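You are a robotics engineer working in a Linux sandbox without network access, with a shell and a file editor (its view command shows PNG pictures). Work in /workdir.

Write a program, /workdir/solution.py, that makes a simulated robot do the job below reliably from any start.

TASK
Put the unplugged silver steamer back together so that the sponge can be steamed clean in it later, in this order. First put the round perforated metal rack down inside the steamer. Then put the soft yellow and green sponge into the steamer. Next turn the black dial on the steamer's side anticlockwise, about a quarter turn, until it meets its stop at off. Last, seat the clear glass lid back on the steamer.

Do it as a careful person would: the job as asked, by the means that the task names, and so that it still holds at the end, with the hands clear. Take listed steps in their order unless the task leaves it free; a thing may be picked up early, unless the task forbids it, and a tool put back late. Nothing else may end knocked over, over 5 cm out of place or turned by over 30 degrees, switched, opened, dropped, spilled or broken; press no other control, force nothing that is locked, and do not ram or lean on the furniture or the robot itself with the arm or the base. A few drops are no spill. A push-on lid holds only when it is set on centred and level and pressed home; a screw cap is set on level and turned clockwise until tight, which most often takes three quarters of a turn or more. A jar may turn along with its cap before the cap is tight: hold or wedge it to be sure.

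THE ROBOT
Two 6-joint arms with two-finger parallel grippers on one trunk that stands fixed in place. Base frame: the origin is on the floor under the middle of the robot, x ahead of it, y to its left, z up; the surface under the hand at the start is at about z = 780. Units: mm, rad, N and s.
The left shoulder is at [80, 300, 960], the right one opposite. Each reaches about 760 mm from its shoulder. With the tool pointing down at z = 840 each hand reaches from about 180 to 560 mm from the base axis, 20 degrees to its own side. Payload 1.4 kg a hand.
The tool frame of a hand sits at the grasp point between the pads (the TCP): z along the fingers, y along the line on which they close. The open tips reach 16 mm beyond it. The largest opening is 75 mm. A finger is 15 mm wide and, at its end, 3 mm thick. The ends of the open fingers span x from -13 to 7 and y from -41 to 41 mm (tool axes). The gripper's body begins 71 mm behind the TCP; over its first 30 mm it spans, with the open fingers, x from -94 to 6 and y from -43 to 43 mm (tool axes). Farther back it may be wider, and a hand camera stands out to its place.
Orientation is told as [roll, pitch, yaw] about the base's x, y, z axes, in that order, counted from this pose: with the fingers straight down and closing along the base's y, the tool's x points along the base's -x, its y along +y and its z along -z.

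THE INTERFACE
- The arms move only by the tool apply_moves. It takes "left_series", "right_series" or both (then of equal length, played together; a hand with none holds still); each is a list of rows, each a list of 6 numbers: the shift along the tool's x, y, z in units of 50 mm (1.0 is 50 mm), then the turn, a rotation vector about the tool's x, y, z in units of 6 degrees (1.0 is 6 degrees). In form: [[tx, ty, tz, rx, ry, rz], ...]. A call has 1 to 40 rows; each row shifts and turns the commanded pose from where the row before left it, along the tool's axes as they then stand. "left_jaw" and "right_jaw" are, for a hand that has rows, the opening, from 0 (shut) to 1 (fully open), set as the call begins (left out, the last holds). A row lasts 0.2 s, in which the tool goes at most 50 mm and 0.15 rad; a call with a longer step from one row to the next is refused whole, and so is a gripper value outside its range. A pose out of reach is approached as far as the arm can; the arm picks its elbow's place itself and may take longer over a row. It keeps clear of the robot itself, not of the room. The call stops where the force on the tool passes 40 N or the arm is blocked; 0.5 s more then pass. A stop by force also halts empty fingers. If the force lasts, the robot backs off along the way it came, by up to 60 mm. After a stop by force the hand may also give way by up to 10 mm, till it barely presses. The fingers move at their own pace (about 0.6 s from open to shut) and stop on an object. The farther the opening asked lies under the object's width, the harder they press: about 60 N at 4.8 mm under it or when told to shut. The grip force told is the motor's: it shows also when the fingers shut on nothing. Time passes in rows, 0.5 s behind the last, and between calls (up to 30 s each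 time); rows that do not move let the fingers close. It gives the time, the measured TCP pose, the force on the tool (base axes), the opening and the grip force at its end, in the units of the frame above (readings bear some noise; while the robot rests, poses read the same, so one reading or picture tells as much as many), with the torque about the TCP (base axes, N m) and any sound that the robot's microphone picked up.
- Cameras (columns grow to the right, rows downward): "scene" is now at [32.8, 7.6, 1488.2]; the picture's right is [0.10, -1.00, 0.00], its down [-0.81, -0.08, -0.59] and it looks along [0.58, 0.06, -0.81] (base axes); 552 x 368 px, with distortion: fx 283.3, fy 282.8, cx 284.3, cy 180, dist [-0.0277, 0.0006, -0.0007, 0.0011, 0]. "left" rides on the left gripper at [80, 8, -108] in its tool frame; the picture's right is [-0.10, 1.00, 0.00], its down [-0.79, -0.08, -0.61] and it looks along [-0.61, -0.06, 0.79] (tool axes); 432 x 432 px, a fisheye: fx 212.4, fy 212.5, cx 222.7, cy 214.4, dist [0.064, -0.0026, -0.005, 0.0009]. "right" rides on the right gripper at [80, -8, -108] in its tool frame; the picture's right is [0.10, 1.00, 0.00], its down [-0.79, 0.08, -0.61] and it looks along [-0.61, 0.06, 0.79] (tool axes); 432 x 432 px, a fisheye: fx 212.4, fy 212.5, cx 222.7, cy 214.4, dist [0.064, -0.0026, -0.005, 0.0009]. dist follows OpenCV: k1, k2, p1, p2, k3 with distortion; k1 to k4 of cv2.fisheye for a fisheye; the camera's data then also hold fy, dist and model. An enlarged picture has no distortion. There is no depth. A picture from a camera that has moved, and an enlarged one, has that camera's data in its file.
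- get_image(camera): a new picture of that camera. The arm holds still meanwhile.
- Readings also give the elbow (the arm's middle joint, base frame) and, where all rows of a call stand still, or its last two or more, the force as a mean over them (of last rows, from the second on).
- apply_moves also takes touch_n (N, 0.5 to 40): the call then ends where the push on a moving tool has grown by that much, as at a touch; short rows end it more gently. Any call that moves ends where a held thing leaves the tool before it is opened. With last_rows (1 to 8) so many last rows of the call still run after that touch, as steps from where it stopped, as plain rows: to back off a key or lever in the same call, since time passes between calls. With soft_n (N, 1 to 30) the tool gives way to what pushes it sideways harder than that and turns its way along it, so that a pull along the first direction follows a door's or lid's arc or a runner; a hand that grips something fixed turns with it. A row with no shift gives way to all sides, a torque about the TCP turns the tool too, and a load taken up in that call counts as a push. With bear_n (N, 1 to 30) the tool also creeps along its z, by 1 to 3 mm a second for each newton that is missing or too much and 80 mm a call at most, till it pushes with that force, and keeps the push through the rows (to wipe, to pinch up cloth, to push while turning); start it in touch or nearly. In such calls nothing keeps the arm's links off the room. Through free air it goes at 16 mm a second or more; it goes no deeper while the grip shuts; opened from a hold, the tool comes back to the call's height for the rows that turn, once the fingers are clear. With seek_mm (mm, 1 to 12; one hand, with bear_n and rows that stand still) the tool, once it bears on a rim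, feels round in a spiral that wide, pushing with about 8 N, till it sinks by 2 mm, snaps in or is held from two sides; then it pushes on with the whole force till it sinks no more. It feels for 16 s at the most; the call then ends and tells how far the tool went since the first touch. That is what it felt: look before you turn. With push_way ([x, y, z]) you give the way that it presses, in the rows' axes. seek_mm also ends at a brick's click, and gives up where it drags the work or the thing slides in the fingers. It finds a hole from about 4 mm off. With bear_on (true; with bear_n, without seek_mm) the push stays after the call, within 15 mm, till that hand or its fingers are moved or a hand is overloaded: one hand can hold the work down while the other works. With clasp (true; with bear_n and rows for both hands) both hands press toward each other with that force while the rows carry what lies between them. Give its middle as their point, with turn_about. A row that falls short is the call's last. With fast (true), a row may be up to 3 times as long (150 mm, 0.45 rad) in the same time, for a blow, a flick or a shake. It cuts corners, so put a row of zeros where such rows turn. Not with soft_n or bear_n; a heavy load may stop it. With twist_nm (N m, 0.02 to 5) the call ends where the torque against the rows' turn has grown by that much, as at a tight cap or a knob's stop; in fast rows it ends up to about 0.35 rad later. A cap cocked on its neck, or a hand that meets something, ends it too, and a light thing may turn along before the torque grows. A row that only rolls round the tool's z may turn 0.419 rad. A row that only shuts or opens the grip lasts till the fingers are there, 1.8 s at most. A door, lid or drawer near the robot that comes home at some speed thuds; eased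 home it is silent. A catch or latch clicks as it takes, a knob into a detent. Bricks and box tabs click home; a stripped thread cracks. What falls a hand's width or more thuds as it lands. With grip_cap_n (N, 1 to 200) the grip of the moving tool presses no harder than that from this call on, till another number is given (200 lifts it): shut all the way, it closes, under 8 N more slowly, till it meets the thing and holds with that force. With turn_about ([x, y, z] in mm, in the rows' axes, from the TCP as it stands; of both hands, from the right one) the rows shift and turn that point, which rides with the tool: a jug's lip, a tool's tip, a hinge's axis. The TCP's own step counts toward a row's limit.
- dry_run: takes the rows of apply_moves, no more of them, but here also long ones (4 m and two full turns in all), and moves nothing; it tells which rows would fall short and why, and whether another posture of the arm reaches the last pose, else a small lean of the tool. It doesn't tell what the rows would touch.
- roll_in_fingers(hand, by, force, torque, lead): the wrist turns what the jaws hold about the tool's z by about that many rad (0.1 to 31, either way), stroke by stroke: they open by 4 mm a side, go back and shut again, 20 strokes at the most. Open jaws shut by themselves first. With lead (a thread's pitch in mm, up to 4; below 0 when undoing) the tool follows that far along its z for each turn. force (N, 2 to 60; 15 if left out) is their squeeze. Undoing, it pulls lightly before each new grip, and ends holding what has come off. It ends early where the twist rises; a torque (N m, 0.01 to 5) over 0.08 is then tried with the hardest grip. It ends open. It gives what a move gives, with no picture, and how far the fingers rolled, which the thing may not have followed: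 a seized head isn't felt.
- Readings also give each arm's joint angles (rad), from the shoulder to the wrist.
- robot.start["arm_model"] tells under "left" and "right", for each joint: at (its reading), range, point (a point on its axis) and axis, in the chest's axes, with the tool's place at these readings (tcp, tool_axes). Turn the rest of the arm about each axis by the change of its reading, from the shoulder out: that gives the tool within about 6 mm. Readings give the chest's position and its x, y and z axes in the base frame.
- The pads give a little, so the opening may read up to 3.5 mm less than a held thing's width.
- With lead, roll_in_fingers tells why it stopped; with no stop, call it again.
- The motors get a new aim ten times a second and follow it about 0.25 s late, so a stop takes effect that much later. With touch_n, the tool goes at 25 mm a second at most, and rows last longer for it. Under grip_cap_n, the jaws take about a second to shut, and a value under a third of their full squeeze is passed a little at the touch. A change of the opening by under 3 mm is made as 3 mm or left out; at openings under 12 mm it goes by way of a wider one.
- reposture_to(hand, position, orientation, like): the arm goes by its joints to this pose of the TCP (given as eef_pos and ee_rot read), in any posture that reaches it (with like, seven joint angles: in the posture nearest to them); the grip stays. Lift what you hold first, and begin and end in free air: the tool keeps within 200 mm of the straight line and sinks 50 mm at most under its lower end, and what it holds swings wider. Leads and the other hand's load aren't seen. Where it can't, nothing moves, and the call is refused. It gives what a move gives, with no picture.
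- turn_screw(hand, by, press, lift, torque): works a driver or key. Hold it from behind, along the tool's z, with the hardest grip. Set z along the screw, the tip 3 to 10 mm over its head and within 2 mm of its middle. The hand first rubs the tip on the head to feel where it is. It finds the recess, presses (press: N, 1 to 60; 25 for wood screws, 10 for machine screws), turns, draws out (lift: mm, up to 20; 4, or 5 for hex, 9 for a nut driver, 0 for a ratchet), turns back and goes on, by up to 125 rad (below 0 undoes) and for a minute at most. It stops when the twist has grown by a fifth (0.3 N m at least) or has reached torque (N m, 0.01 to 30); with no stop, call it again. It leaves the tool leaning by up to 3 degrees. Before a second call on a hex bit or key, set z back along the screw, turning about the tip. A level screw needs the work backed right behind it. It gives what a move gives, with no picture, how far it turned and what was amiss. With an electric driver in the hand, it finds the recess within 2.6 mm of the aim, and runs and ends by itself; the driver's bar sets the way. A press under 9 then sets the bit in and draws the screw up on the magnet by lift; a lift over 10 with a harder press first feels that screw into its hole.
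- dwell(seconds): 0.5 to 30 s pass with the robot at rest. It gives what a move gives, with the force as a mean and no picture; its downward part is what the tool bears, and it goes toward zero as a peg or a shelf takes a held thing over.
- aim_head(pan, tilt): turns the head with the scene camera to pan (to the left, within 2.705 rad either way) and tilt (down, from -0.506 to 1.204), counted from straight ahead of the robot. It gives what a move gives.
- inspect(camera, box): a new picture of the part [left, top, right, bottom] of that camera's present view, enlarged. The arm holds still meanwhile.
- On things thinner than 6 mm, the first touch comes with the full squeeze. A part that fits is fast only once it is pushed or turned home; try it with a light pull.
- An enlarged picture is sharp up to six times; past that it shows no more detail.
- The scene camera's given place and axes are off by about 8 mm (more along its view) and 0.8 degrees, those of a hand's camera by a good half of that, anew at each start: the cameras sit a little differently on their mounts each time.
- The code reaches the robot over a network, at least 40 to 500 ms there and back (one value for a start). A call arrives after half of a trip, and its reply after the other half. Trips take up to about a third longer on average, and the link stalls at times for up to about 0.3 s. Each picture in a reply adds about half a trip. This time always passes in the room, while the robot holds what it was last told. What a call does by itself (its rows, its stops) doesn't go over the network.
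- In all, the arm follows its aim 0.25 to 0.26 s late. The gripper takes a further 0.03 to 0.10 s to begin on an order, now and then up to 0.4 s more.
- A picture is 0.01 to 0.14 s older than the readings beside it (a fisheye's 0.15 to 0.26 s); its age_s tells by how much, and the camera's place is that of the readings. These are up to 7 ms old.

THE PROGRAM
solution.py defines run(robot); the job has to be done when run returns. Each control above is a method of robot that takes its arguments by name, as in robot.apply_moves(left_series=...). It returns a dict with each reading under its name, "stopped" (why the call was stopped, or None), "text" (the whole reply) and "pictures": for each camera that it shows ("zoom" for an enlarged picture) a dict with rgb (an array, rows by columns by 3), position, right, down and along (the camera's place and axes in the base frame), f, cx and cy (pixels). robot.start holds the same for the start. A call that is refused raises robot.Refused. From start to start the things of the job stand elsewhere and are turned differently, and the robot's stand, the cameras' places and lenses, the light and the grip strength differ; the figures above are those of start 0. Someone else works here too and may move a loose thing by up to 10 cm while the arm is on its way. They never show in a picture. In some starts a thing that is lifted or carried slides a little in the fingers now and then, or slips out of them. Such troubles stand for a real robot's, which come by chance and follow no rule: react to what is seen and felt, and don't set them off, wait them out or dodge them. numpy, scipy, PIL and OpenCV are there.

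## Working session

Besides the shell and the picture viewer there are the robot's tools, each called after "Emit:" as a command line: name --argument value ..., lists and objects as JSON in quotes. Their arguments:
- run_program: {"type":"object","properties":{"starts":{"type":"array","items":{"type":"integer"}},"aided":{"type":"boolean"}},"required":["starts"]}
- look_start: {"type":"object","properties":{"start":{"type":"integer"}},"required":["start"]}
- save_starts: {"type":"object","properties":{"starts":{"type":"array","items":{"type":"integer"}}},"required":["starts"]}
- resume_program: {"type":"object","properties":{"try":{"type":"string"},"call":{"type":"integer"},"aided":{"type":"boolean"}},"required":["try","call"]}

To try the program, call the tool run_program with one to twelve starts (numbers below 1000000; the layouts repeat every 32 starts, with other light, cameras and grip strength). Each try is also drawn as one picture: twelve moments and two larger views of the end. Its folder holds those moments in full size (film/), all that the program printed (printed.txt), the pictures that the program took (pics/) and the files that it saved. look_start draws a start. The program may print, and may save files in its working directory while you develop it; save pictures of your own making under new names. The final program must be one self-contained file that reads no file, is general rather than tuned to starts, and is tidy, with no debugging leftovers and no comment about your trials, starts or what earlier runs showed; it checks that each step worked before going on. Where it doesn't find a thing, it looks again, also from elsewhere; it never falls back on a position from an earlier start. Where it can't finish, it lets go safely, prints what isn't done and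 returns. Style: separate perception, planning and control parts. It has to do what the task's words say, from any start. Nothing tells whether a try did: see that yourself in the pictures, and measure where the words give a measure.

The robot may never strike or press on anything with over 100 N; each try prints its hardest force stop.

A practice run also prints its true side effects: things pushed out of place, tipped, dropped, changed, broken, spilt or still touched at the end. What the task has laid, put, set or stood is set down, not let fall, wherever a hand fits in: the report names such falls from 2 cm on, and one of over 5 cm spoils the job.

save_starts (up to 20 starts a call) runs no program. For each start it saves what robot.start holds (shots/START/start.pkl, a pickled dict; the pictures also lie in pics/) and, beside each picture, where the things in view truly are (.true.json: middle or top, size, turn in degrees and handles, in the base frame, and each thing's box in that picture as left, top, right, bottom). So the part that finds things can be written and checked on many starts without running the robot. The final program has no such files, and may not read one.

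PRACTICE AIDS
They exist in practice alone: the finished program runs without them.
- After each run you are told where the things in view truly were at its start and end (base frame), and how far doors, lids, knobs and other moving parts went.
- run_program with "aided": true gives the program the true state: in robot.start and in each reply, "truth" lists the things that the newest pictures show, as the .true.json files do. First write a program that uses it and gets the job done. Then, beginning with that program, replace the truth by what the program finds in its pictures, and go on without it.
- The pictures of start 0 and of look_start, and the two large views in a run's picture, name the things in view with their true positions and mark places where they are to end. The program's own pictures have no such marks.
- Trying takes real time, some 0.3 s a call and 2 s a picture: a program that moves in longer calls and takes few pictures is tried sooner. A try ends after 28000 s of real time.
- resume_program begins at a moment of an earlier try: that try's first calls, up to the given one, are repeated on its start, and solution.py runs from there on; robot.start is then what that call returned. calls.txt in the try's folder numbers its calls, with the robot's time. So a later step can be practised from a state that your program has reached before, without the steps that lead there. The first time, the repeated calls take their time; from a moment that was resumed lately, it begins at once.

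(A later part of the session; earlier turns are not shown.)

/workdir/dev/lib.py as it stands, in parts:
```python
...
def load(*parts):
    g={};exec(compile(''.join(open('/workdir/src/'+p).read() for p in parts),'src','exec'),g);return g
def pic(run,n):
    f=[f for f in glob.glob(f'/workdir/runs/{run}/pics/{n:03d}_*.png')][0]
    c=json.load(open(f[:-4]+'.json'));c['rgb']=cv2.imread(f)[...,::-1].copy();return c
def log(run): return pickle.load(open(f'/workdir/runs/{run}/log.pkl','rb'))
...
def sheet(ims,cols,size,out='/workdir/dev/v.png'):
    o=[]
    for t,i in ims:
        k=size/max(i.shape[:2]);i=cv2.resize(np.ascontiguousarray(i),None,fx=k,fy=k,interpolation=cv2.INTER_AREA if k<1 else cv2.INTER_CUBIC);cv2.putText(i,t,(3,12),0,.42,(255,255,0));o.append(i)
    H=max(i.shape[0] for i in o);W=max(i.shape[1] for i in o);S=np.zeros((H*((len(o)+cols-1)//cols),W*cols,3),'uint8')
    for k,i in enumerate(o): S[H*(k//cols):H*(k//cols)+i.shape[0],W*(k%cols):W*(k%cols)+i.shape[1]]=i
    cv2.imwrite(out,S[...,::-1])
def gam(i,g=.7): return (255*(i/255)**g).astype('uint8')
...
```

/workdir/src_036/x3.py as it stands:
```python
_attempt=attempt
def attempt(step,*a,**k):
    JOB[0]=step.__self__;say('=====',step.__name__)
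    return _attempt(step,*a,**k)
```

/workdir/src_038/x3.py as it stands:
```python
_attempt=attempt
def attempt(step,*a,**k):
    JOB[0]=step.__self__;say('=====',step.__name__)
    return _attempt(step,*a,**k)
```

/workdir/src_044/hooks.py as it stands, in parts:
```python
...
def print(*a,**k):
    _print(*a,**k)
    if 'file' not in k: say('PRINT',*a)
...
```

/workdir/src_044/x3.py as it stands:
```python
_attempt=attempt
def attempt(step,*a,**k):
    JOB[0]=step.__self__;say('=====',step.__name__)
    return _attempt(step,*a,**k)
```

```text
truly, at the start (base frame, mm): steaming rack middle [527.0, -284.0, 810.0], turned 59.0 degrees; food steamer middle [503.0, 0.0, 900.0], turned -90.0 degrees; sponge middle [304.0, -359.0, 796.0]; food steamer heat dial middle [388.0, 0.0, 832.0], turned to 120.0 degrees (shut 210.0, open 0.0); food steamer lid middle [260.0, 238.0, 811.0], turned 84.0 degrees; net mat middle [647.0, -542.0, 782.0], its own corners [[798.0, -680.0, 783.0], [801.0, -407.0, 781.0], [512.0, -389.0, 781.0], [493.0, -677.0, 782.0]], 100% lying open; raw flower cracker middle [778.0, 220.0, 786.0]; raw flower cracker middle [759.0, 128.0, 786.0]; food steamer cord middle [715.0, 27.0, 793.0]; net mat middle [713.0, -600.0, 784.0], its own corners [[866.0, -735.0, 783.0], [848.0, -448.0, 782.0], [574.0, -452.0, 782.0], [566.0, -738.0, 785.0]], 100% lying open; net mat middle [723.0, -630.0, 782.0], its own corners [[865.0, -776.0, 782.0], [856.0, -474.0, 782.0], [594.0, -471.0, 781.0], [590.0, -785.0, 782.0]], 100% lying open
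truly, at the end (base frame, mm): steaming rack middle [527.0, -284.0, 810.0], turned 59.0 degrees; food steamer middle [503.0, 0.0, 900.0], turned -90.0 degrees; sponge middle [304.0, -359.0, 796.0]; food steamer heat dial middle [388.0, 0.0, 832.0], turned to 120.0 degrees (shut 210.0, open 0.0); food steamer lid middle [260.0, 238.0, 811.0], turned 84.0 degrees; food steamer cord middle [715.0, 27.0, 793.0]; net mat middle [647.0, -542.0, 782.0], its own corners [[798.0, -680.0, 783.0], [801.0, -407.0, 781.0], [512.0, -389.0, 781.0], [493.0, -677.0, 782.0]], 100% lying open; net mat middle [845.0, -260.0, 781.0], its own corners [[969.0, -425.0, 781.0], [981.0, -108.0, 781.0], [692.0, -124.0, 781.0], [709.0, -412.0, 784.0]], 100% lying open
truly, parts that move: food steamer heat dial turns from 210 (shut) to 0 (open) degrees: 120 at the start, 120 to 120 on the way, 120 at the end
Traceback (most recent call last):
  File "solution.py", line 1856, in run
    if not attempt(step, job.recover):
           ~~~~~~~^^^^^^^^^^^^^^^^^^^
  File "solution.py", line 1953, in attempt
    return _attempt(step,*a,**k)
  File "solution.py", line 1840, in attempt
    step()
    ~~~~^^
  File "solution.py", line 1491, in put_rack
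    self.pick_rack(hand)
    ~~~~~~~~~~~~~~^^^^^^
  File "solution.py", line 1509, in pick_rack
    rack, hold = self.stand_off_rack(hand, rack)
                 ~~~~~~~~~~~~~~~~~~~^^^^^^^^^^^^
  File "solution.py", line 1501, in stand_off_rack
    self.eyes.sight(hand, 'rack', rack)
    ~~~~~~~~~~~~~~~^^^^^^^^^^^^^^^^^^^^
  File "solution.py", line 1238, in sight
    seen, support = SHAPES[name].measure(view, thing, reach, 0.08, reach / 2, cue=cue)
                    ~~~~~~~~~~~~~~~~~~~~^^^^^^^^^^^^^^^^^^^^^^^^^^^^^^^^^^^^^^^^^^^^^^
  File "solution.py", line 1934, in measure
    if hasattr(view,'index'): LOG[view.index].setdefault('fits',[]).append((name,guess,T,q,a,k));pickle.dump(LOG,open('log.pkl','wb'))
                                                                                                 ~~~~~~~~~~~^^^^^^^^^^^^^^^^^^^^^^^^^^
_pickle.PicklingError: Can't pickle <function pale_plate at 0x7f49ef90bce0>: import of module '<run_path>' failed

start 122: the program crashed; ended at 35 s after 21 calls; force stops 0; side effects: none; picture: runs/045_start122/film.png
truly, at the start (base frame, mm): steaming rack middle [640.0, -270.0, 810.0], turned 90.0 degrees; food steamer middle [486.0, -21.0, 900.0], turned -29.0 degrees; sponge middle [492.0, -278.0, 796.0]; food steamer heat dial middle [431.0, -122.0, 832.0], turned to 120.0 degrees (shut 210.0, open 0.0); food steamer lid middle [372.0, 294.0, 811.0], turned 148.0 degrees; food steamer cord middle [717.0, 47.0, 791.0]; net mat middle [747.0, -542.0, 782.0], its own corners [[898.0, -680.0, 783.0], [901.0, -407.0, 781.0], [612.0, -389.0, 781.0], [593.0, -677.0, 782.0]], 100% lying open; food steamer plug middle [771.0, -80.0, 801.0], turned 90.0 degrees
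truly, at the end (base frame, mm): steaming rack middle [640.0, -270.0, 810.0], turned 90.0 degrees; food steamer middle [486.0, -21.0, 900.0], turned -29.0 degrees; sponge middle [492.0, -278.0, 796.0]; food steamer heat dial middle [431.0, -122.0, 832.0], turned to 120.0 degrees (shut 210.0, open 0.0); food steamer lid middle [372.0, 294.0, 811.0], turned 148.0 degrees; net mat middle [747.0, -542.0, 782.0], its own corners [[898.0, -680.0, 783.0], [901.0, -407.0, 781.0], [612.0, -389.0, 781.0], [593.0, -677.0, 782.0]], 100% lying open; net mat middle [813.0, -600.0, 784.0], its own corners [[966.0, -735.0, 783.0], [948.0, -448.0, 782.0], [674.0, -452.0, 782.0], [666.0, -738.0, 785.0]], 100% lying open; food steamer plug middle [771.0, -80.0, 801.0], turned 90.0 degrees; net mat middle [823.0, -630.0, 782.0], its own corners [[965.0, -776.0, 782.0], [956.0, -474.0, 782.0], [694.0, -471.0, 781.0], [690.0, -785.0, 782.0]], 100% lying open; net mat middle [945.0, -260.0, 781.0], its own corners [[1069.0, -425.0, 781.0], [1081.0, -108.0, 781.0], [792.0, -124.0, 781.0], [809.0, -412.0, 784.0]], 100% lying open; net mat middle [831.0, -657.0, 781.0], its own corners [[970.0, -807.0, 781.0], [994.0, -532.0, 781.0], [667.0, -535.0, 781.0], [683.0, -794.0, 781.0]], 100% lying open
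truly, parts that move: food steamer heat dial turns from 210 (shut) to 0 (open) degrees: 120 at the start, 120 to 120 on the way, 120 at the end
Traceback (most recent call last):
  File "solution.py", line 1856, in run
    if not attempt(step, job.recover):
           ~~~~~~~^^^^^^^^^^^^^^^^^^^
  File "solution.py", line 1953, in attempt
    return _attempt(step,*a,**k)
  File "solution.py", line 1840, in attempt
    step()
    ~~~~^^
  File "solution.py", line 1491, in put_rack
    self.pick_rack(hand)
    ~~~~~~~~~~~~~~^^^^^^
  File "solution.py", line 1509, in pick_rack
    rack, hold = self.stand_off_rack(hand, rack)
                 ~~~~~~~~~~~~~~~~~~~^^^^^^^^^^^^
  File "solution.py", line 1501, in stand_off_rack
    self.eyes.sight(hand, 'rack', rack)
    ~~~~~~~~~~~~~~~^^^^^^^^^^^^^^^^^^^^
  File "solution.py", line 1238, in sight
    seen, support = SHAPES[name].measure(view, thing, reach, 0.08, reach / 2, cue=cue)
                    ~~~~~~~~~~~~~~~~~~~~^^^^^^^^^^^^^^^^^^^^^^^^^^^^^^^^^^^^^^^^^^^^^^
  File "solution.py", line 1934, in measure
    if hasattr(view,'index'): LOG[view.index].setdefault('fits',[]).append((name,guess,T,q,a,k));pickle.dump(LOG,open('log.pkl','wb'))
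                                                                                                 ~~~~~~~~~~~^^^^^^^^^^^^^^^^^^^^^^^^^^
_pickle.PicklingError: Can't pickle <function pale_plate at 0x7f81613e3ce0>: import of module '<run_path>' failed

start 123: the program crashed; ended at 111 s after 49 calls; force stops 0; side effects: steamer was pushed out of place; picture: runs/045_start123/film.png
truly, at the start (base frame, mm): steaming rack middle [572.0, -214.0, 810.0], turned 21.0 degrees; food steamer middle [553.0, 50.0, 900.0], turned -90.0 degrees; sponge middle [354.0, -217.0, 796.0]; food steamer heat dial middle [438.0, 50.0, 832.0], turned to 120.0 degrees (shut 210.0, open 0.0); food steamer lid middle [479.0, 351.0, 811.0], turned -7.0 degrees; net mat middle [697.0, -492.0, 782.0], its own corners [[848.0, -630.0, 783.0], [851.0, -357.0, 781.0], [562.0, -339.0, 781.0], [543.0, -627.0, 782.0]], 100% lying open; food steamer plug middle [721.0, -30.0, 801.0], turned 89.0 degrees; raw flower cracker middle [828.0, 270.0, 786.0]; food steamer cord middle [765.0, 77.0, 793.0]; raw flower cracker middle [809.0, 178.0, 786.0]
truly, at the end (base frame, mm): steaming rack middle [572.0, -214.0, 810.0], turned 21.0 degrees; food steamer middle [493.0, 20.0, 900.0], turned -90.0 degrees; sponge middle [354.0, -217.0, 796.0]; food steamer heat dial middle [378.0, 21.0, 832.0], turned to 120.0 degrees (shut 210.0, open 0.0); food steamer lid middle [479.0, 351.0, 811.0], turned -7.0 degrees; net mat middle [697.0, -492.0, 782.0], its own corners [[848.0, -630.0, 783.0], [851.0, -357.0, 781.0], [562.0, -339.0, 781.0], [543.0, -627.0, 782.0]], 100% lying open; food steamer plug middle [720.0, -30.0, 801.0], turned 96.0 degrees; net mat middle [763.0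, -550.0, 784.0], its own corners [[916.0, -685.0, 783.0], [898.0, -398.0, 782.0], [624.0, -402.0, 782.0], [616.0, -688.0, 785.0]], 100% lying open; net mat middle [773.0, -580.0, 782.0], its own corners [[915.0, -726.0, 782.0], [906.0, -424.0, 782.0], [644.0, -421.0, 781.0], [640.0, -735.0, 782.0]], 100% lying open; net mat middle [781.0, -607.0, 781.0], its own corners [[920.0, -757.0, 781.0], [944.0, -482.0, 781.0], [617.0, -485.0, 781.0], [633.0, -744.0, 781.0]], 100% lying open; net mat middle [895.0, -210.0, 781.0], its own corners [[1019.0, -375.0, 781.0], [1031.0, -58.0, 781.0], [742.0, -74.0, 781.0], [759.0, -362.0, 784.0]], 100% lying open
truly, parts that move: food steamer heat dial turns from 210 (shut) to 0 (open) degrees: 120 at the start, 120 to 120 on the way, 120 at the end
Traceback (most recent call last):
  File "solution.py", line 1856, in run
    if not attempt(step, job.recover):
           ~~~~~~~^^^^^^^^^^^^^^^^^^^
  File "solution.py", line 1953, in attempt
    return _attempt(step,*a,**k)
  File "solution.py", line 1840, in attempt
    step()
    ~~~~^^
  File "solution.py", line 1491, in put_rack
    self.pick_rack(hand)
    ~~~~~~~~~~~~~~^^^^^^
  File "solution.py", line 1509, in pick_rack
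    rack, hold = self.stand_off_rack(hand, rack)
                 ~~~~~~~~~~~~~~~~~~~^^^^^^^^^^^^
  File "solution.py", line 1501, in stand_off_rack
    self.eyes.sight(hand, 'rack', rack)
    ~~~~~~~~~~~~~~~^^^^^^^^^^^^^^^^^^^^
  File "solution.py", line 1238, in sight
    seen, support = SHAPES[name].measure(view, thing, reach, 0.08, reach / 2, cue=cue)
                    ~~~~~~~~~~~~~~~~~~~~^^^^^^^^^^^^^^^^^^^^^^^^^^^^^^^^^^^^^^^^^^^^^^
  File "solution.py", line 1934, in measure
    if hasattr(view,'index'): LOG[view.index].setdefault('fits',[]).append((name,guess,T,q,a,k));pickle.dump(LOG,open('log.pkl','wb'))
                                                                                                 ~~~~~~~~~~~^^^^^^^^^^^^^^^^^^^^^^^^^^
_pickle.PicklingError: Can't pickle <function pale_plate at 0x7fbd0bb0bce0>: import of module '<run_path>' failed

start 124: the program crashed; ended at 35 s after 21 calls; force stops 0; side effects: none; picture: runs/045_start124/film.png
truly, at the start (base frame, mm): steaming rack middle [574.0, -294.0, 810.0], turned 91.0 degrees; food steamer middle [500.0, -27.0, 900.0], turned -83.0 degrees; sponge middle [280.0, -190.0, 796.0]; food steamer heat dial middle [385.0, -41.0, 832.0], turned to 120.0 degrees (shut 210.0, open 0.0); food steamer lid middle [546.0, 304.0, 811.0], turned 8.0 degrees; net mat middle [697.0, -542.0, 782.0], its own corners [[848.0, -680.0, 783.0], [851.0, -407.0, 781.0], [562.0, -389.0, 781.0], [543.0, -677.0, 782.0]], 100% lying open; raw flower cracker middle [828.0, 220.0, 786.0]
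truly, at the end (base frame, mm): steaming rack middle [574.0, -294.0, 810.0], turned 91.0 degrees; food steamer middle [500.0, -27.0, 900.0], turned -83.0 degrees; sponge middle [280.0, -190.0, 796.0]; food steamer heat dial middle [385.0, -41.0, 832.0], turned to 120.0 degrees (shut 210.0, open 0.0); food steamer lid middle [546.0, 304.0, 811.0], turned 8.0 degrees; net mat middle [697.0, -542.0, 782.0], its own corners [[848.0, -680.0, 783.0], [851.0, -407.0, 781.0], [562.0, -389.0, 781.0], [543.0, -677.0, 782.0]], 100% lying open; net mat middle [763.0, -600.0, 784.0], its own corners [[916.0, -735.0, 783.0], [898.0, -448.0, 782.0], [624.0, -452.0, 782.0], [616.0, -738.0, 785.0]], 100% lying open; net mat middle [773.0, -630.0, 782.0], its own corners [[915.0, -776.0, 782.0], [906.0, -474.0, 782.0], [644.0, -471.0, 781.0], [640.0, -785.0, 782.0]], 100% lying open; food steamer plug middle [720.0, -80.0, 801.0], turned 90.0 degrees; net mat middle [781.0, -657.0, 781.0], its own corners [[920.0, -807.0, 781.0], [944.0, -532.0, 781.0], [617.0, -535.0, 781.0], [633.0, -794.0, 781.0]], 100% lying open; net mat middle [895.0, -260.0, 781.0], its own corners [[1019.0, -425.0, 781.0], [1031.0, -108.0, 781.0], [742.0, -124.0, 781.0], [759.0, -412.0, 784.0]], 100% lying open
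truly, parts that move: food steamer heat dial turns from 210 (shut) to 0 (open) degrees: 120 at the start, 120 to 120 on the way, 120 at the end
Traceback (most recent call last):
  File "solution.py", line 1856, in run
    if not attempt(step, job.recover):
           ~~~~~~~^^^^^^^^^^^^^^^^^^^
  File "solution.py", line 1953, in attempt
    return _attempt(step,*a,**k)
  File "solution.py", line 1840, in attempt
    step()
    ~~~~^^
  File "solution.py", line 1491, in put_rack
    self.pick_rack(hand)
    ~~~~~~~~~~~~~~^^^^^^
  File "solution.py", line 1509, in pick_rack
    rack, hold = self.stand_off_rack(hand, rack)
                 ~~~~~~~~~~~~~~~~~~~^^^^^^^^^^^^
  File "solution.py", line 1501, in stand_off_rack
    self.eyes.sight(hand, 'rack', rack)
    ~~~~~~~~~~~~~~~^^^^^^^^^^^^^^^^^^^^
  File "solution.py", line 1238, in sight
    seen, support = SHAPES[name].measure(view, thing, reach, 0.08, reach / 2, cue=cue)
                    ~~~~~~~~~~~~~~~~~~~~^^^^^^^^^^^^^^^^^^^^^^^^^^^^^^^^^^^^^^^^^^^^^^
  File "solution.py", line 1934, in measure
    if hasattr(view,'index'): LOG[view.index].setdefault('fits',[]).append((name,guess,T,q,a,k));pickle.dump(LOG,open('log.pkl','wb'))
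                                                                                                 ~~~~~~~~~~~^^^^^^^^^^^^^^^^^^^^^^^^^^
_pickle.PicklingError: Can't pickle <function pale_plate at 0x7ff273713ce0>: import of module '<run_path>' failed

start 125: the program crashed; ended at 179 s after 75 calls; force stops 0; side effects: steamer was pushed out of place; picture: runs/045_start125/film.png
truly, at the start (base frame, mm): steaming rack middle [689.0, -141.0, 810.0], turned 169.0 degrees; food steamer middle [653.0, 100.0, 900.0], turned -90.0 degrees; sponge middle [484.0, -241.0, 796.0]; food steamer heat dial middle [538.0, 100.0, 832.0], turned to 120.0 degrees (shut 210.0, open 0.0); food steamer lid middle [424.0, 396.0, 811.0], turned -60.0 degrees; net mat middle [797.0, -442.0, 782.0], its own corners [[948.0, -580.0, 783.0], [951.0, -307.0, 781.0], [662.0, -289.0, 781.0], [643.0, -577.0, 782.0]], 100% lying open
truly, at the end (base frame, mm): steaming rack middle [689.0, -141.0, 810.0], turned 169.0 degrees; food steamer middle [490.0, 15.0, 900.0], turned -91.0 degrees; sponge middle [484.0, -241.0, 796.0]; food steamer heat dial middle [374.0, 17.0, 832.0], turned to 120.0 degrees (shut 210.0, open 0.0); food steamer lid middle [424.0, 396.0, 811.0], turned -60.0 degrees; net mat middle [797.0, -442.0, 782.0], its own corners [[948.0, -580.0, 783.0], [951.0, -307.0, 781.0], [662.0, -289.0, 781.0], [643.0, -577.0, 782.0]], 100% lying open; food steamer plug middle [813.0, 12.0, 801.0], turned 143.0 degrees; net mat middle [863.0, -500.0, 784.0], its own corners [[1016.0, -635.0, 783.0], [998.0, -348.0, 782.0], [724.0, -352.0, 782.0], [716.0, -638.0, 785.0]], 100% lying open; net mat middle [995.0, -160.0, 781.0], its own corners [[1119.0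, -325.0, 781.0], [1131.0, -8.0, 781.0], [842.0, -24.0, 781.0], [859.0, -312.0, 784.0]], 100% lying open; net mat middle [873.0, -530.0, 782.0], its own corners [[1015.0, -676.0, 782.0], [1006.0, -374.0, 782.0], [744.0, -371.0, 781.0], [740.0, -685.0, 782.0]], 100% lying open; food steamer cord middle [723.0, 108.0, 793.0]; net mat middle [881.0, -557.0, 781.0], its own corners [[1020.0, -707.0, 781.0], [1044.0, -432.0, 781.0], [717.0, -435.0, 781.0], [733.0, -694.0, 781.0]], 100% lying open
truly, parts that move: food steamer heat dial turns from 210 (shut) to 0 (open) degrees: 120 at the start, 120 to 120 on the way, 120 at the end
put_rack: the fingers missed the steamer's rim
Traceback (most recent call last):
  File "solution.py", line 1856, in run
    if not attempt(step, job.recover):
           ~~~~~~~^^^^^^^^^^^^^^^^^^^
  File "solution.py", line 1953, in attempt
    return _attempt(step,*a,**k)
  File "solution.py", line 1840, in attempt
    step()
    ~~~~^^
  File "solution.py", line 1491, in put_rack
    self.pick_rack(hand)
    ~~~~~~~~~~~~~~^^^^^^
  File "solution.py", line 1509, in pick_rack
    rack, hold = self.stand_off_rack(hand, rack)
                 ~~~~~~~~~~~~~~~~~~~^^^^^^^^^^^^
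  File "solution.py", line 1501, in stand_off_rack
    self.eyes.sight(hand, 'rack', rack)
    ~~~~~~~~~~~~~~~^^^^^^^^^^^^^^^^^^^^
  File "solution.py", line 1238, in sight
    seen, support = SHAPES[name].measure(view, thing, reach, 0.08, reach / 2, cue=cue)
                    ~~~~~~~~~~~~~~~~~~~~^^^^^^^^^^^^^^^^^^^^^^^^^^^^^^^^^^^^^^^^^^^^^^
  File "solution.py", line 1934, in measure
    if hasattr(view,'index'): LOG[view.index].setdefault('fits',[]).append((name,guess,T,q,a,k));pickle.dump(LOG,open('log.pkl','wb'))
                                                                                                 ~~~~~~~~~~~^^^^^^^^^^^^^^^^^^^^^^^^^^
_pickle.PicklingError: Can't pickle <function pale_plate at 0x7f503dbe3ce0>: import of module '<run_path>' failed
```

```bash
cd /workdir; sed -i "s/append((name,guess,T,q,a,k))/append((name,guess,T,q,a,{x:y for x,y in k.items() if x!='cue'}))/" src/hooks.py; ./mk.sh hooks.py x3.py; sh dev/tr.sh 045 125 put_rack | grep -v 'TRUE dial\|PLUG' | head -34
```

```text
===== put_rack
 16 fit steamer measure<find 0.70 [649.3 117.1 1021.1] yaw 1 tilt 0.5 high 105 off [1. 3. 1.] [0. 0. 1.]
 17 l go<grasp_rim [586 208 1092][9 44 -1] lag [-1 -1 1] 0.4 sag [0 0 0 0 0 0] F [-5 3 -4] op 51.9
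 18 fit steamer sight<check_steamer 0.65 [658.4 94.7 1037.5] yaw -179 tilt 3.3 high -38 off [9. -22. 17.] [-2. -3. 0.]
 19 r go<grasp_rim [602 9 1075][9 25 0] lag [-1 1 -3] 0.3 sag [0 0 0 0 0 0] F [-6 -6 -3] op 51.9
 20 fit steamer sight<check_steamer 0.43 [696.3 150.3 1031.1] yaw -170 tilt 2.5 high -131 off [47. 33. 11.] [-2. 2. 9.]
 22 l grasp_rim<carry_steamer [613 211 1039][9 44 0] lag [1 0 3] 0.3 sag [0 0 0 0 0 0] F [-6 1 -2] op 51.9
 23 l grasp_rim<carry_steamer [632 214 1009][9 44 0] lag [2 0 -1] 0.3 sag [0 0 0 0 0 0] F [-1 0 0] op 51.9
 24 r grasp_rim<carry_steamer [624 10 1029][10 3 0] lag [2 0 -3] 0.4 sag [0 0 0 0 0 0] F [-7 -4 -2] op 51.9
 25 r grasp_rim<carry_steamer [654 15 1013][10 4 -1] lag [5 1 -7] 1.7 sag [0 0 0 0 0 0] F [-11 -7 1] op 51.9
 26 r settle<grasp_rim [663 11 1011][10 2 0] lag [-4 5 -5] 0.9 sag [0 1 0 -2 0 1] F [-8 -4 1] op 51.9
 27 r settle<grasp_rim [662 13 1011][10 1 0] lag [-3 3 -5] 1.0 sag [0 1 0 -1 0 1] F [0 -2 5] op 51.9
 28 l jaw grip<grasp_rim [633 214 1007][9 45 0] op 15.8
 TRUE steamer c [656, 109, 901] y -92.0 t 1
 29 r jaw grip<grasp_rim [660 21 1012][14 2 1] op 33.0
PRINT put_rack: the fingers missed the steamer's rim
 TRUE steamer c [655, 110, 901] y -93.0 t 1
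 30 l jaw let_go<recover [637 218 1006][9 44 0] op 51.7
 TRUE steamer c [655, 111, 901] y -93.0 t 1
 31 l leave<rest [577 228 1083][11 46 3] lag [1 -1 -1] 0.2 sag [0 0 0 0 0 0] F [2 0 1] op 51.7
 32 l go<rest [234 626 1009][61 60 0] lag [-1 1 1] 0.5 sag [0 0 0 0 0 0] F [2 3 2] op 51.7
 TRUE steamer c [654, 109, 900] y -92.0 t 0
 33 r jaw let_go<recover [657 25 1011][12 2 1] op 51.8
 TRUE steamer c [653, 109, 900] y -93.0 t 0
 34 r leave<rest [545 -10 1042][6 23 3] lag [-3 -8 11] 0.7 sag [0 1 0 -1 0 1] F [-2 -2 -3] op 51.9
 35 r go<rest [233 -627 1010][-62 60 0] lag [0 0 0] 0.3 sag [0 0 0 0 0 0] F [3 -4 1] op 51.9
 37 fit steamer measure<find 0.69 [649.6 126.1 1021.1] yaw -1 tilt 0.4 high 107 off [2. 0. 1.] [0. 0. -1.]
 38 l go<grasp_rim [584 215 1095][9 45 -1] lag [0 0 -3] 0.5 sag [0 0 0 0 0 0] F [-7 3 -5] op 51.7
 39 fit steamer sight<check_steamer 0.66 [658.4 103.9 1037.7] yaw 179 tilt 3.0 high -36 off [9. -22. 18.] [-2. -2. 0.]
 40 r go<grasp_rim [602 17 1073][10 23 0] lag [0 0 -3] 0.4 sag [0 0 0 0 0 0] F [-5 -3 -2] op 51.9
 41 fit steamer sight<check_steamer 0.39 [657.2 116.9 1030.1] yaw 177 tilt 1.8 high 43 off [8. -9. 10.] [1. -1. -2.]
 43 l grasp_rim<carry_steamer [612 220 1042][10 44 0] lag [2 0 0] 0.2 sag [0 0 0 0 0 0] F [-5 1 -2] op 51.7
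 44 l grasp_rim<carry_steamer [631 224 1009][10 45 0] lag [2 0 -1] 0.4 sag [0 0 0 0 0 0] F [-2 -1 1] op 51.7
 45 r grasp_rim<carry_steamer [640 24 1035][10 25 0] lag [1 0 -2] 0.1 sag [0 0 0 0 0 0] F [-13 -8 -4] op 51.9
```

```bash
cd /workdir/dev; cat > q1.py <<'E'
from lib import *
g=load('a_base.py','b_see.py','b_things.py')
ims=[]
import pickle
run='045_start125'
try: L=log(run);print(len(L))
except Exception as ex: print('log',ex)
print(sorted(os.listdir(f'/workdir/runs/{run}/pics'))[:60:2])
E
python q1.py; grep -h "sight<check_steamer" /workdir/runs/037_start93/trace.txt /workdir/runs/0*_start61/trace.txt /workdir/runs/0*_start29/trace.txt | cut -c1-140
```

```text
log Ran out of input
['000_left.json', '000_right.json', '000_scene.json', '010_scene.json', '011_zoom.json', '012_scene.json', '013_scene.json', '014_zoom.json', '015_scene.json', '016_zoom.json', '017_scene.json', '018_zoom.json', '021_left.json', '024_right.json', '025_scene.json', '047_scene.json', '048_zoom.json', '051_left.json', '054_right.json', '055_scene.json', '090_scene.json', '091_zoom.json', '092_scene.json', '093_zoom.json', '095_scene.json', '096_right.json']
    18 fit steamer sight<check_steamer 0.69 [ 658.9   94.4 1034.7] yaw -179 tilt 2.9 high -33 off [  7. -14.  15.] [-2. -2.  0.]
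    20 fit steamer sight<check_steamer 0.46 [ 651.1  102.2 1030.6] yaw 178 tilt 0.6 high 21 off [-1. -6. 11.] [ 0. -1. -2.]
    99 fit steamer sight<check_steamer 0.60 [ 499.5   -4.6 1028.9] yaw -178 tilt 3.1 high -31 off [  1. -18.   9.] [-2. -3.  1.]
    103 fit steamer sight<check_steamer 0.46 [ 500.8   16.6 1022.4] yaw -179 tilt 2.2 high 3 off [2. 4. 2.] [ 0. -2.  1.]
    109 fit steamer sight<check_steamer 0.54 [ 494.5   10.3 1016. ] yaw -179 tilt 2.4 high -131 off [-4. -3. -4.] [-2.  2.  0.]
    118 fit steamer sight<check_steamer 0.62 [ 502.3    8.9 1029.9] yaw 180 tilt 2.1 high 27 off [ 4. -4. 10.] [ 1. -2. -1.]
    143 fit steamer sight<check_steamer 0.60 [ 498.9   16.1 1021.2] yaw 180 tilt 2.7 high -92 off [0. 3. 1.] [-3.  0. -1.]
    150 fit steamer sight<check_steamer 0.66 [ 504.6   -7.4 1034. ] yaw -179 tilt 3.6 high -56 off [  6. -20.  14.] [-3. -2.  0.]
    152 fit steamer sight<check_steamer 0.53 [ 502.9    6.5 1027.4] yaw 179 tilt 1.0 high -2 off [ 4. -6.  7.] [-0. -1. -1.]
    184 fit steamer sight<check_steamer 0.66 [ 617.4   68.4 1034. ] yaw -179 tilt 3.0 high -40 off [  5. -15.  14.] [-2. -2.  0.]
    186 fit steamer sight<check_steamer 0.53 [ 613.5   78.7 1028.9] yaw 179 tilt 0.8 high -1 off [ 1. -5.  9.] [-0. -1. -1.]
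    76 fit steamer sight<check_steamer 0.36 [ 654.5   96.3 1037.7] yaw 168 tilt 1.4 high -70 off [-6. -5. 18.] [-1. -1. -2.]
    80 fit steamer sight<check_steamer 0.45 [ 662.9   99.5 1017.4] yaw -178 tilt 3.0 high -34 off [ 2. -2. -3.] [-2. -2. 12.]
    86 fit steamer sight<check_steamer 0.46 [ 661.7   99.8 1020.4] yaw 178 tilt 3.4 high -57 off [ 1. -1.  0.] [-3. -2.  8.]
    90 fit steamer sight<check_steamer 0.43 [ 665.2  105.3 1028.4] yaw 171 tilt 3.1 high 109 off [5. 4. 8.] [3. 1. 1.]
    97 fit steamer sight<check_steamer 0.37 [ 656.2  100.2 1011.4] yaw 171 tilt 5.2 high -68 off [-5. -1. -9.] [-5. -2.  0.]
    101 fit steamer sight<check_steamer 0.46 [ 657.6  104.6 1019.2] yaw 172 tilt 6.0 high 114 off [-3.  4. -1.] [6. 2. 1.]
    109 fit steamer sight<check_steamer 0.46 [ 663.5   95.1 1020.4] yaw 173 tilt 4.1 high -68 off [ 3. -6.  0.] [-4. -1.  3.]
    139 fit steamer sight<check_steamer 0.21 [ 636.8   79.3 1031.9] yaw 168 tilt 5.7 high 56 off [-24. -22.  12.] [ 5. -3. -1.]
    147 fit steamer sight<check_steamer 0.24 [ 642.    98.6 1032.1] yaw -173 tilt 4.2 high 16 off [-16.  -2.  12.] [ 1. -4.  6.]
    158 fit steamer sight<check_steamer 0.25 [ 648.9  102.7 1030.3] yaw -174 tilt 3.0 high 30 off [-9.  2. 10.] [ 1. -3.  5.]
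    166 fit steamer sight<check_steamer 0.24 [ 641.    97.6 1032.8] yaw -172 tilt 4.2 high 13 off [-17.  -3.  13.] [ 1. -4.  7.]
    177 fit steamer sight<check_steamer 0.26 [ 695.2  135.  1029.8] yaw 173 tilt 9.2 high -137 off [34. 34. 10.] [-6.  7.  4.]
    16 fit steamer sight<check_steamer 0.60 [ 658.2   93.9 1037. ] yaw -178 tilt 3.2 high -40 off [ 1. -7. 17.] [-2. -2.  1.]
    18 fit steamer sight<check_steamer 0.44 [ 653.2  103.8 1028.5] yaw 177 tilt 0.3 high -57 off [-4.  3.  9.] [-0. -0. -4.]
    90 fit steamer sight<check_steamer 0.45 [ 483.1   11.6 1029.5] yaw -179 tilt 4.1 high -70 off [-4. -8.  9.] [-4. -1.  1.]
    95 fit steamer sight<check_steamer 0.44 [ 489.8   18.4 1023.9] yaw -177 tilt 0.5 high 36 off [ 3. -1.  4.] [ 0. -0.  3.]
    102 fit steamer sight<check_steamer 0.45 [ 482.4   18.5 1016.4] yaw 179 tilt 1.4 high 58 off [-4. -1. -4.] [ 1. -1. -2.]
    106 fit steamer sight<check_steamer 0.42 [ 489.7   22.9 1022.6] yaw -179 tilt 1.2 high 109 off [3. 3. 3.] [1. 0. 1.]
    113 fit steamer sight<check_steamer 0.43 [ 483.4   17.1 1018.1] yaw 179 tilt 2.7 high -80 off [-3. -2. -2.] [-3. -1. -2.]
    135 fit steamer sight<check_steamer 0.32 [ 484.1   22.5 1026.9] yaw -179 tilt 2.0 high -67 off [-3.  3.  7.] [-2. -1.  1.]
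    146 fit steamer sight<check_steamer 0.48 [ 486.7   22.6 1021.1] yaw 179 tilt 1.7 high 5 off [-0.  3.  1.] [ 0. -2. -2.]
    154 fit steamer sight<check_steamer 0.60 [ 486.9    7.9 1033.6] yaw -178 tilt 3.8 high -52 off [ -0. -11.  14.] [-3. -2.  2.]
    156 fit steamer sight<check_steamer 0.62 [ 486.7   20.6 1023.7] yaw 179 tilt 1.6 high -19 off [-0.  1.  4.] [-1. -2. -1.]
    192 fit steamer sight<check_steamer 0.58 [ 630.2   73.4 1035.6] yaw -175 tilt 3.4 high -43 off [ 1. -8. 16.] [-2. -3.  1.]
    194 fit steamer sight<check_steamer 0.50 [ 625.7   83.2 1027.4] yaw -178 tilt 0.7 high -49 off [-3.  2.  7.] [-1. -1. -3.]
    222 fit steamer sight<check_steamer 0.54 [ 630.9   79.2 1033. ] yaw -175 tilt 2.9 high -41 off [ 0. -7. 13.] [-2. -2.  1.]
    224 fit steamer sight<check_steamer 0.48 [ 628.7   88.8 1026.8] yaw -180 tilt 1.0 high -29 off [-2.  3.  7.] [-0. -1. -3.]
    41 fit steamer sight<check_steamer 0.57 [ 659.5  103.4 1029.5] yaw 179 tilt 1.4 high 2 off [19. -8.  9.] [ 0. -1. -2.]
    47 fit steamer sight<check_steamer 0.53 [ 632.8  112.3 1026.9] yaw -173 tilt 0.6 high 12 off [-8.  1.  7.] [ 0. -1.  7.]
    80 fit steamer sight<check_steamer 0.60 [ 660.5  104.  1027.8] yaw 179 tilt 1.0 high -13 off [20. -7.  8.] [-0. -1. -2.]
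    86 fit steamer sight<check_steamer 0.53 [ 634.1  111.2 1027.2] yaw -179 tilt 1.5 high 7 off [-7.  0.  7.] [ 0. -1.  1.]
    100 fit steamer sight<check_steamer 0.40 [ 651.    97.4 1035.3] yaw 179 tilt 4.9 high -36 off [ 10. -14.  15.] [-3. -4. -2.]
    121 fit steamer sight<check_steamer 0.39 [ 651.4   96.9 1034.8] yaw 179 tilt 5.2 high -35 off [ 11. -14.  15.] [-3. -4. -2.]
    144 fit steamer sight<check_steamer 0.54 [ 653.9  104.9 1033.2] yaw -179 tilt 2.1 high 6 off [13. -6. 13.] [ 0. -2. -0.]
    153 fit steamer sight<check_steamer 0.55 [ 638.3  111.2 1021.8] yaw 180 tilt 0.2 high 18 off [-2.  0.  2.] [ 0. -0. -1.]
    174 fit steamer sight<check_steamer 0.58 [ 650.6  104.8 1032.8] yaw 179 tilt 2.3 high 14 off [10. -6. 13.] [ 1. -2. -1.]
    196 fit steamer sight<check_steamer 0.59 [ 651.3  104.5 1031.5] yaw 179 tilt 2.2 high 14 off [ 8. -7. 12.] [ 0. -2.  9.]
    19 fit steamer sight<check_steamer 0.58 [ 655.4   94.3 1034.9] yaw -178 tilt 1.8 high -47 off [ 12. -17.  15.] [-1. -1.  9.]
    40 fit steamer sight<check_steamer 0.56 [ 651.1   93.9 1034. ] yaw 180 tilt 2.0 high -33 off [ 13. -15.  14.] [-1. -2.  9.]
    18 fit steamer sight<check_steamer 0.58 [ 659.8   94.3 1037.3] yaw -178 tilt 3.0 high -41 off [ 20. -16.  17.] [-2. -2.  1.]
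    20 fit steamer sight<check_steamer 0.53 [ 652.9  103.6 1029. ] yaw 177 tilt 0.5 high -70 off [13. -7.  9.] [-0. -0. -4.]
    20 fit steamer sight<check_steamer 0.58 [ 659.6   94.3 1036.9] yaw -178 tilt 2.9 high -39 off [ 18. -16.  17.] [-2. -2.  1.]
    22 fit steamer sight<check_steamer 0.54 [ 653.   103.6 1028.6] yaw 177 tilt 0.4 high -63 off [11. -7.  9.] [-0. -0. -3.]
    54 fit steamer sight<check_steamer 0.59 [ 524.4   -0.1 1034.3] yaw -178 tilt 3.6 high -54 off [ 17. -21.  14.] [-3. -2.  2.]
    56 fit steamer sight<check_steamer 0.69 [ 521.6   13.1 1024.3] yaw 179 tilt 1.3 high -22 off [14. -7.  4.] [-0. -1. -1.]
    82 fit steamer sight<check_steamer 0.58 [ 632.8   72.4 1036.3] yaw -175 tilt 2.9 high -41 off [ 18. -17.  16.] [-2. -2.  1.]
    84 fit steamer sight<check_steamer 0.59 [ 626.3   81.6 1027.9] yaw -179 tilt 0.8 high -47 off [12. -8.  8.] [-1. -1. -3.]
    112 fit steamer sight<check_steamer 0.58 [ 639.    75.9 1036.4] yaw -174 tilt 3.0 high -39 off [ 19. -17.  16.] [-2. -2.  1.]
    114 fit steamer sight<check_steamer 0.57 [ 631.7   85.2 1027.9] yaw -177 tilt 0.7 high -52 off [12. -8.  8.] [-1. -0. -2.]
    140 fit steamer sight<check_steamer 0.57 [ 638.5   75.7 1036.9] yaw -173 tilt 3.1 high -39 off [ 19. -17.  17.] [-2. -2.  1.]
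    142 fit steamer sight<check_steamer 0.57 [ 633.    86.3 1028.1] yaw -165 tilt 0.8 high -20 off [13. -7.  8.] [-0. -1.  8.]
    169 fit steamer sight<check_steamer 0.57 [ 638.4   74.7 1036.4] yaw -171 tilt 3.1 high -40 off [ 19. -17.  16.] [-2. -2.  1.]
    171 fit steamer sight<check_steamer 0.58 [ 631.8   84.4 1027.9] yaw -174 tilt 0.7 high -39 off [12. -8.  8.] [-0. -1. -2.]
    196 fit steamer sight<check_steamer 0.56 [ 639.1   74.6 1036.4] yaw -170 tilt 3.1 high -39 off [ 19. -17.  16.] [-2. -2.  1.]
    198 fit steamer sight<check_steamer 0.59 [ 632.6   84.4 1028.1] yaw -173 tilt 0.8 high -36 off [13. -7.  8.] [-0. -1. -2.]
    224 fit steamer sight<check_steamer 0.58 [ 639.    72.9 1036.7] yaw -166 tilt 3.1 high -39 off [ 19. -17.  17.] [-2. -2.  1.]
    226 fit steamer sight<check_steamer 0.58 [ 633.    83.6 1027.9] yaw -170 tilt 0.9 high -23 off [13. -7.  8.] [-0. -1. -2.]
    254 fit steamer sight<check_steamer 0.58 [ 644.2   75.3 1036.7] yaw -165 tilt 3.2 high -40 off [ 19. -17.  17.] [-2. -2.  1.]
    256 fit steamer sight<check_steamer 0.57 [ 638.3   86.2 1027.4] yaw -168 tilt 0.6 high -22 off [13. -6.  7.] [-0. -1. -2.]
    279 fit steamer sight<check_steamer 0.58 [ 645.5   76.5 1036. ] yaw -165 tilt 3.2 high -41 off [ 19. -17.  16.] [-2. -2.  1.]
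    281 fit steamer sight<check_steamer 0.58 [ 639.6   87.2 1027.6] yaw -168 tilt 0.7 high -18 off [13. -6.  8.] [-0. -1. -2.]
    307 fit steamer sight<check_steamer 0.57 [ 647.6   77.9 1037.2] yaw -163 tilt 3.1 high -40 off [ 19. -17.  17.] [-2. -2.  1.]
    309 fit steamer sight<check_steamer 0.56 [ 641.2   88.6 1027.6] yaw -165 tilt 0.7 high -34 off [12. -7.  8.] [-0. -1. -0.]
```

```bash
cd /workdir/dev; cat > q1.py <<'E'
from lib import *
g=load('a_base.py','b_see.py','b_things.py')
ims=[(n,gam(pic('045_start125',n2)['rgb'])) for n,n2 in(('first',24),('retry',54))]
sheet(ims,2,480)
E
python q1.py
```

```text
(no output)
```

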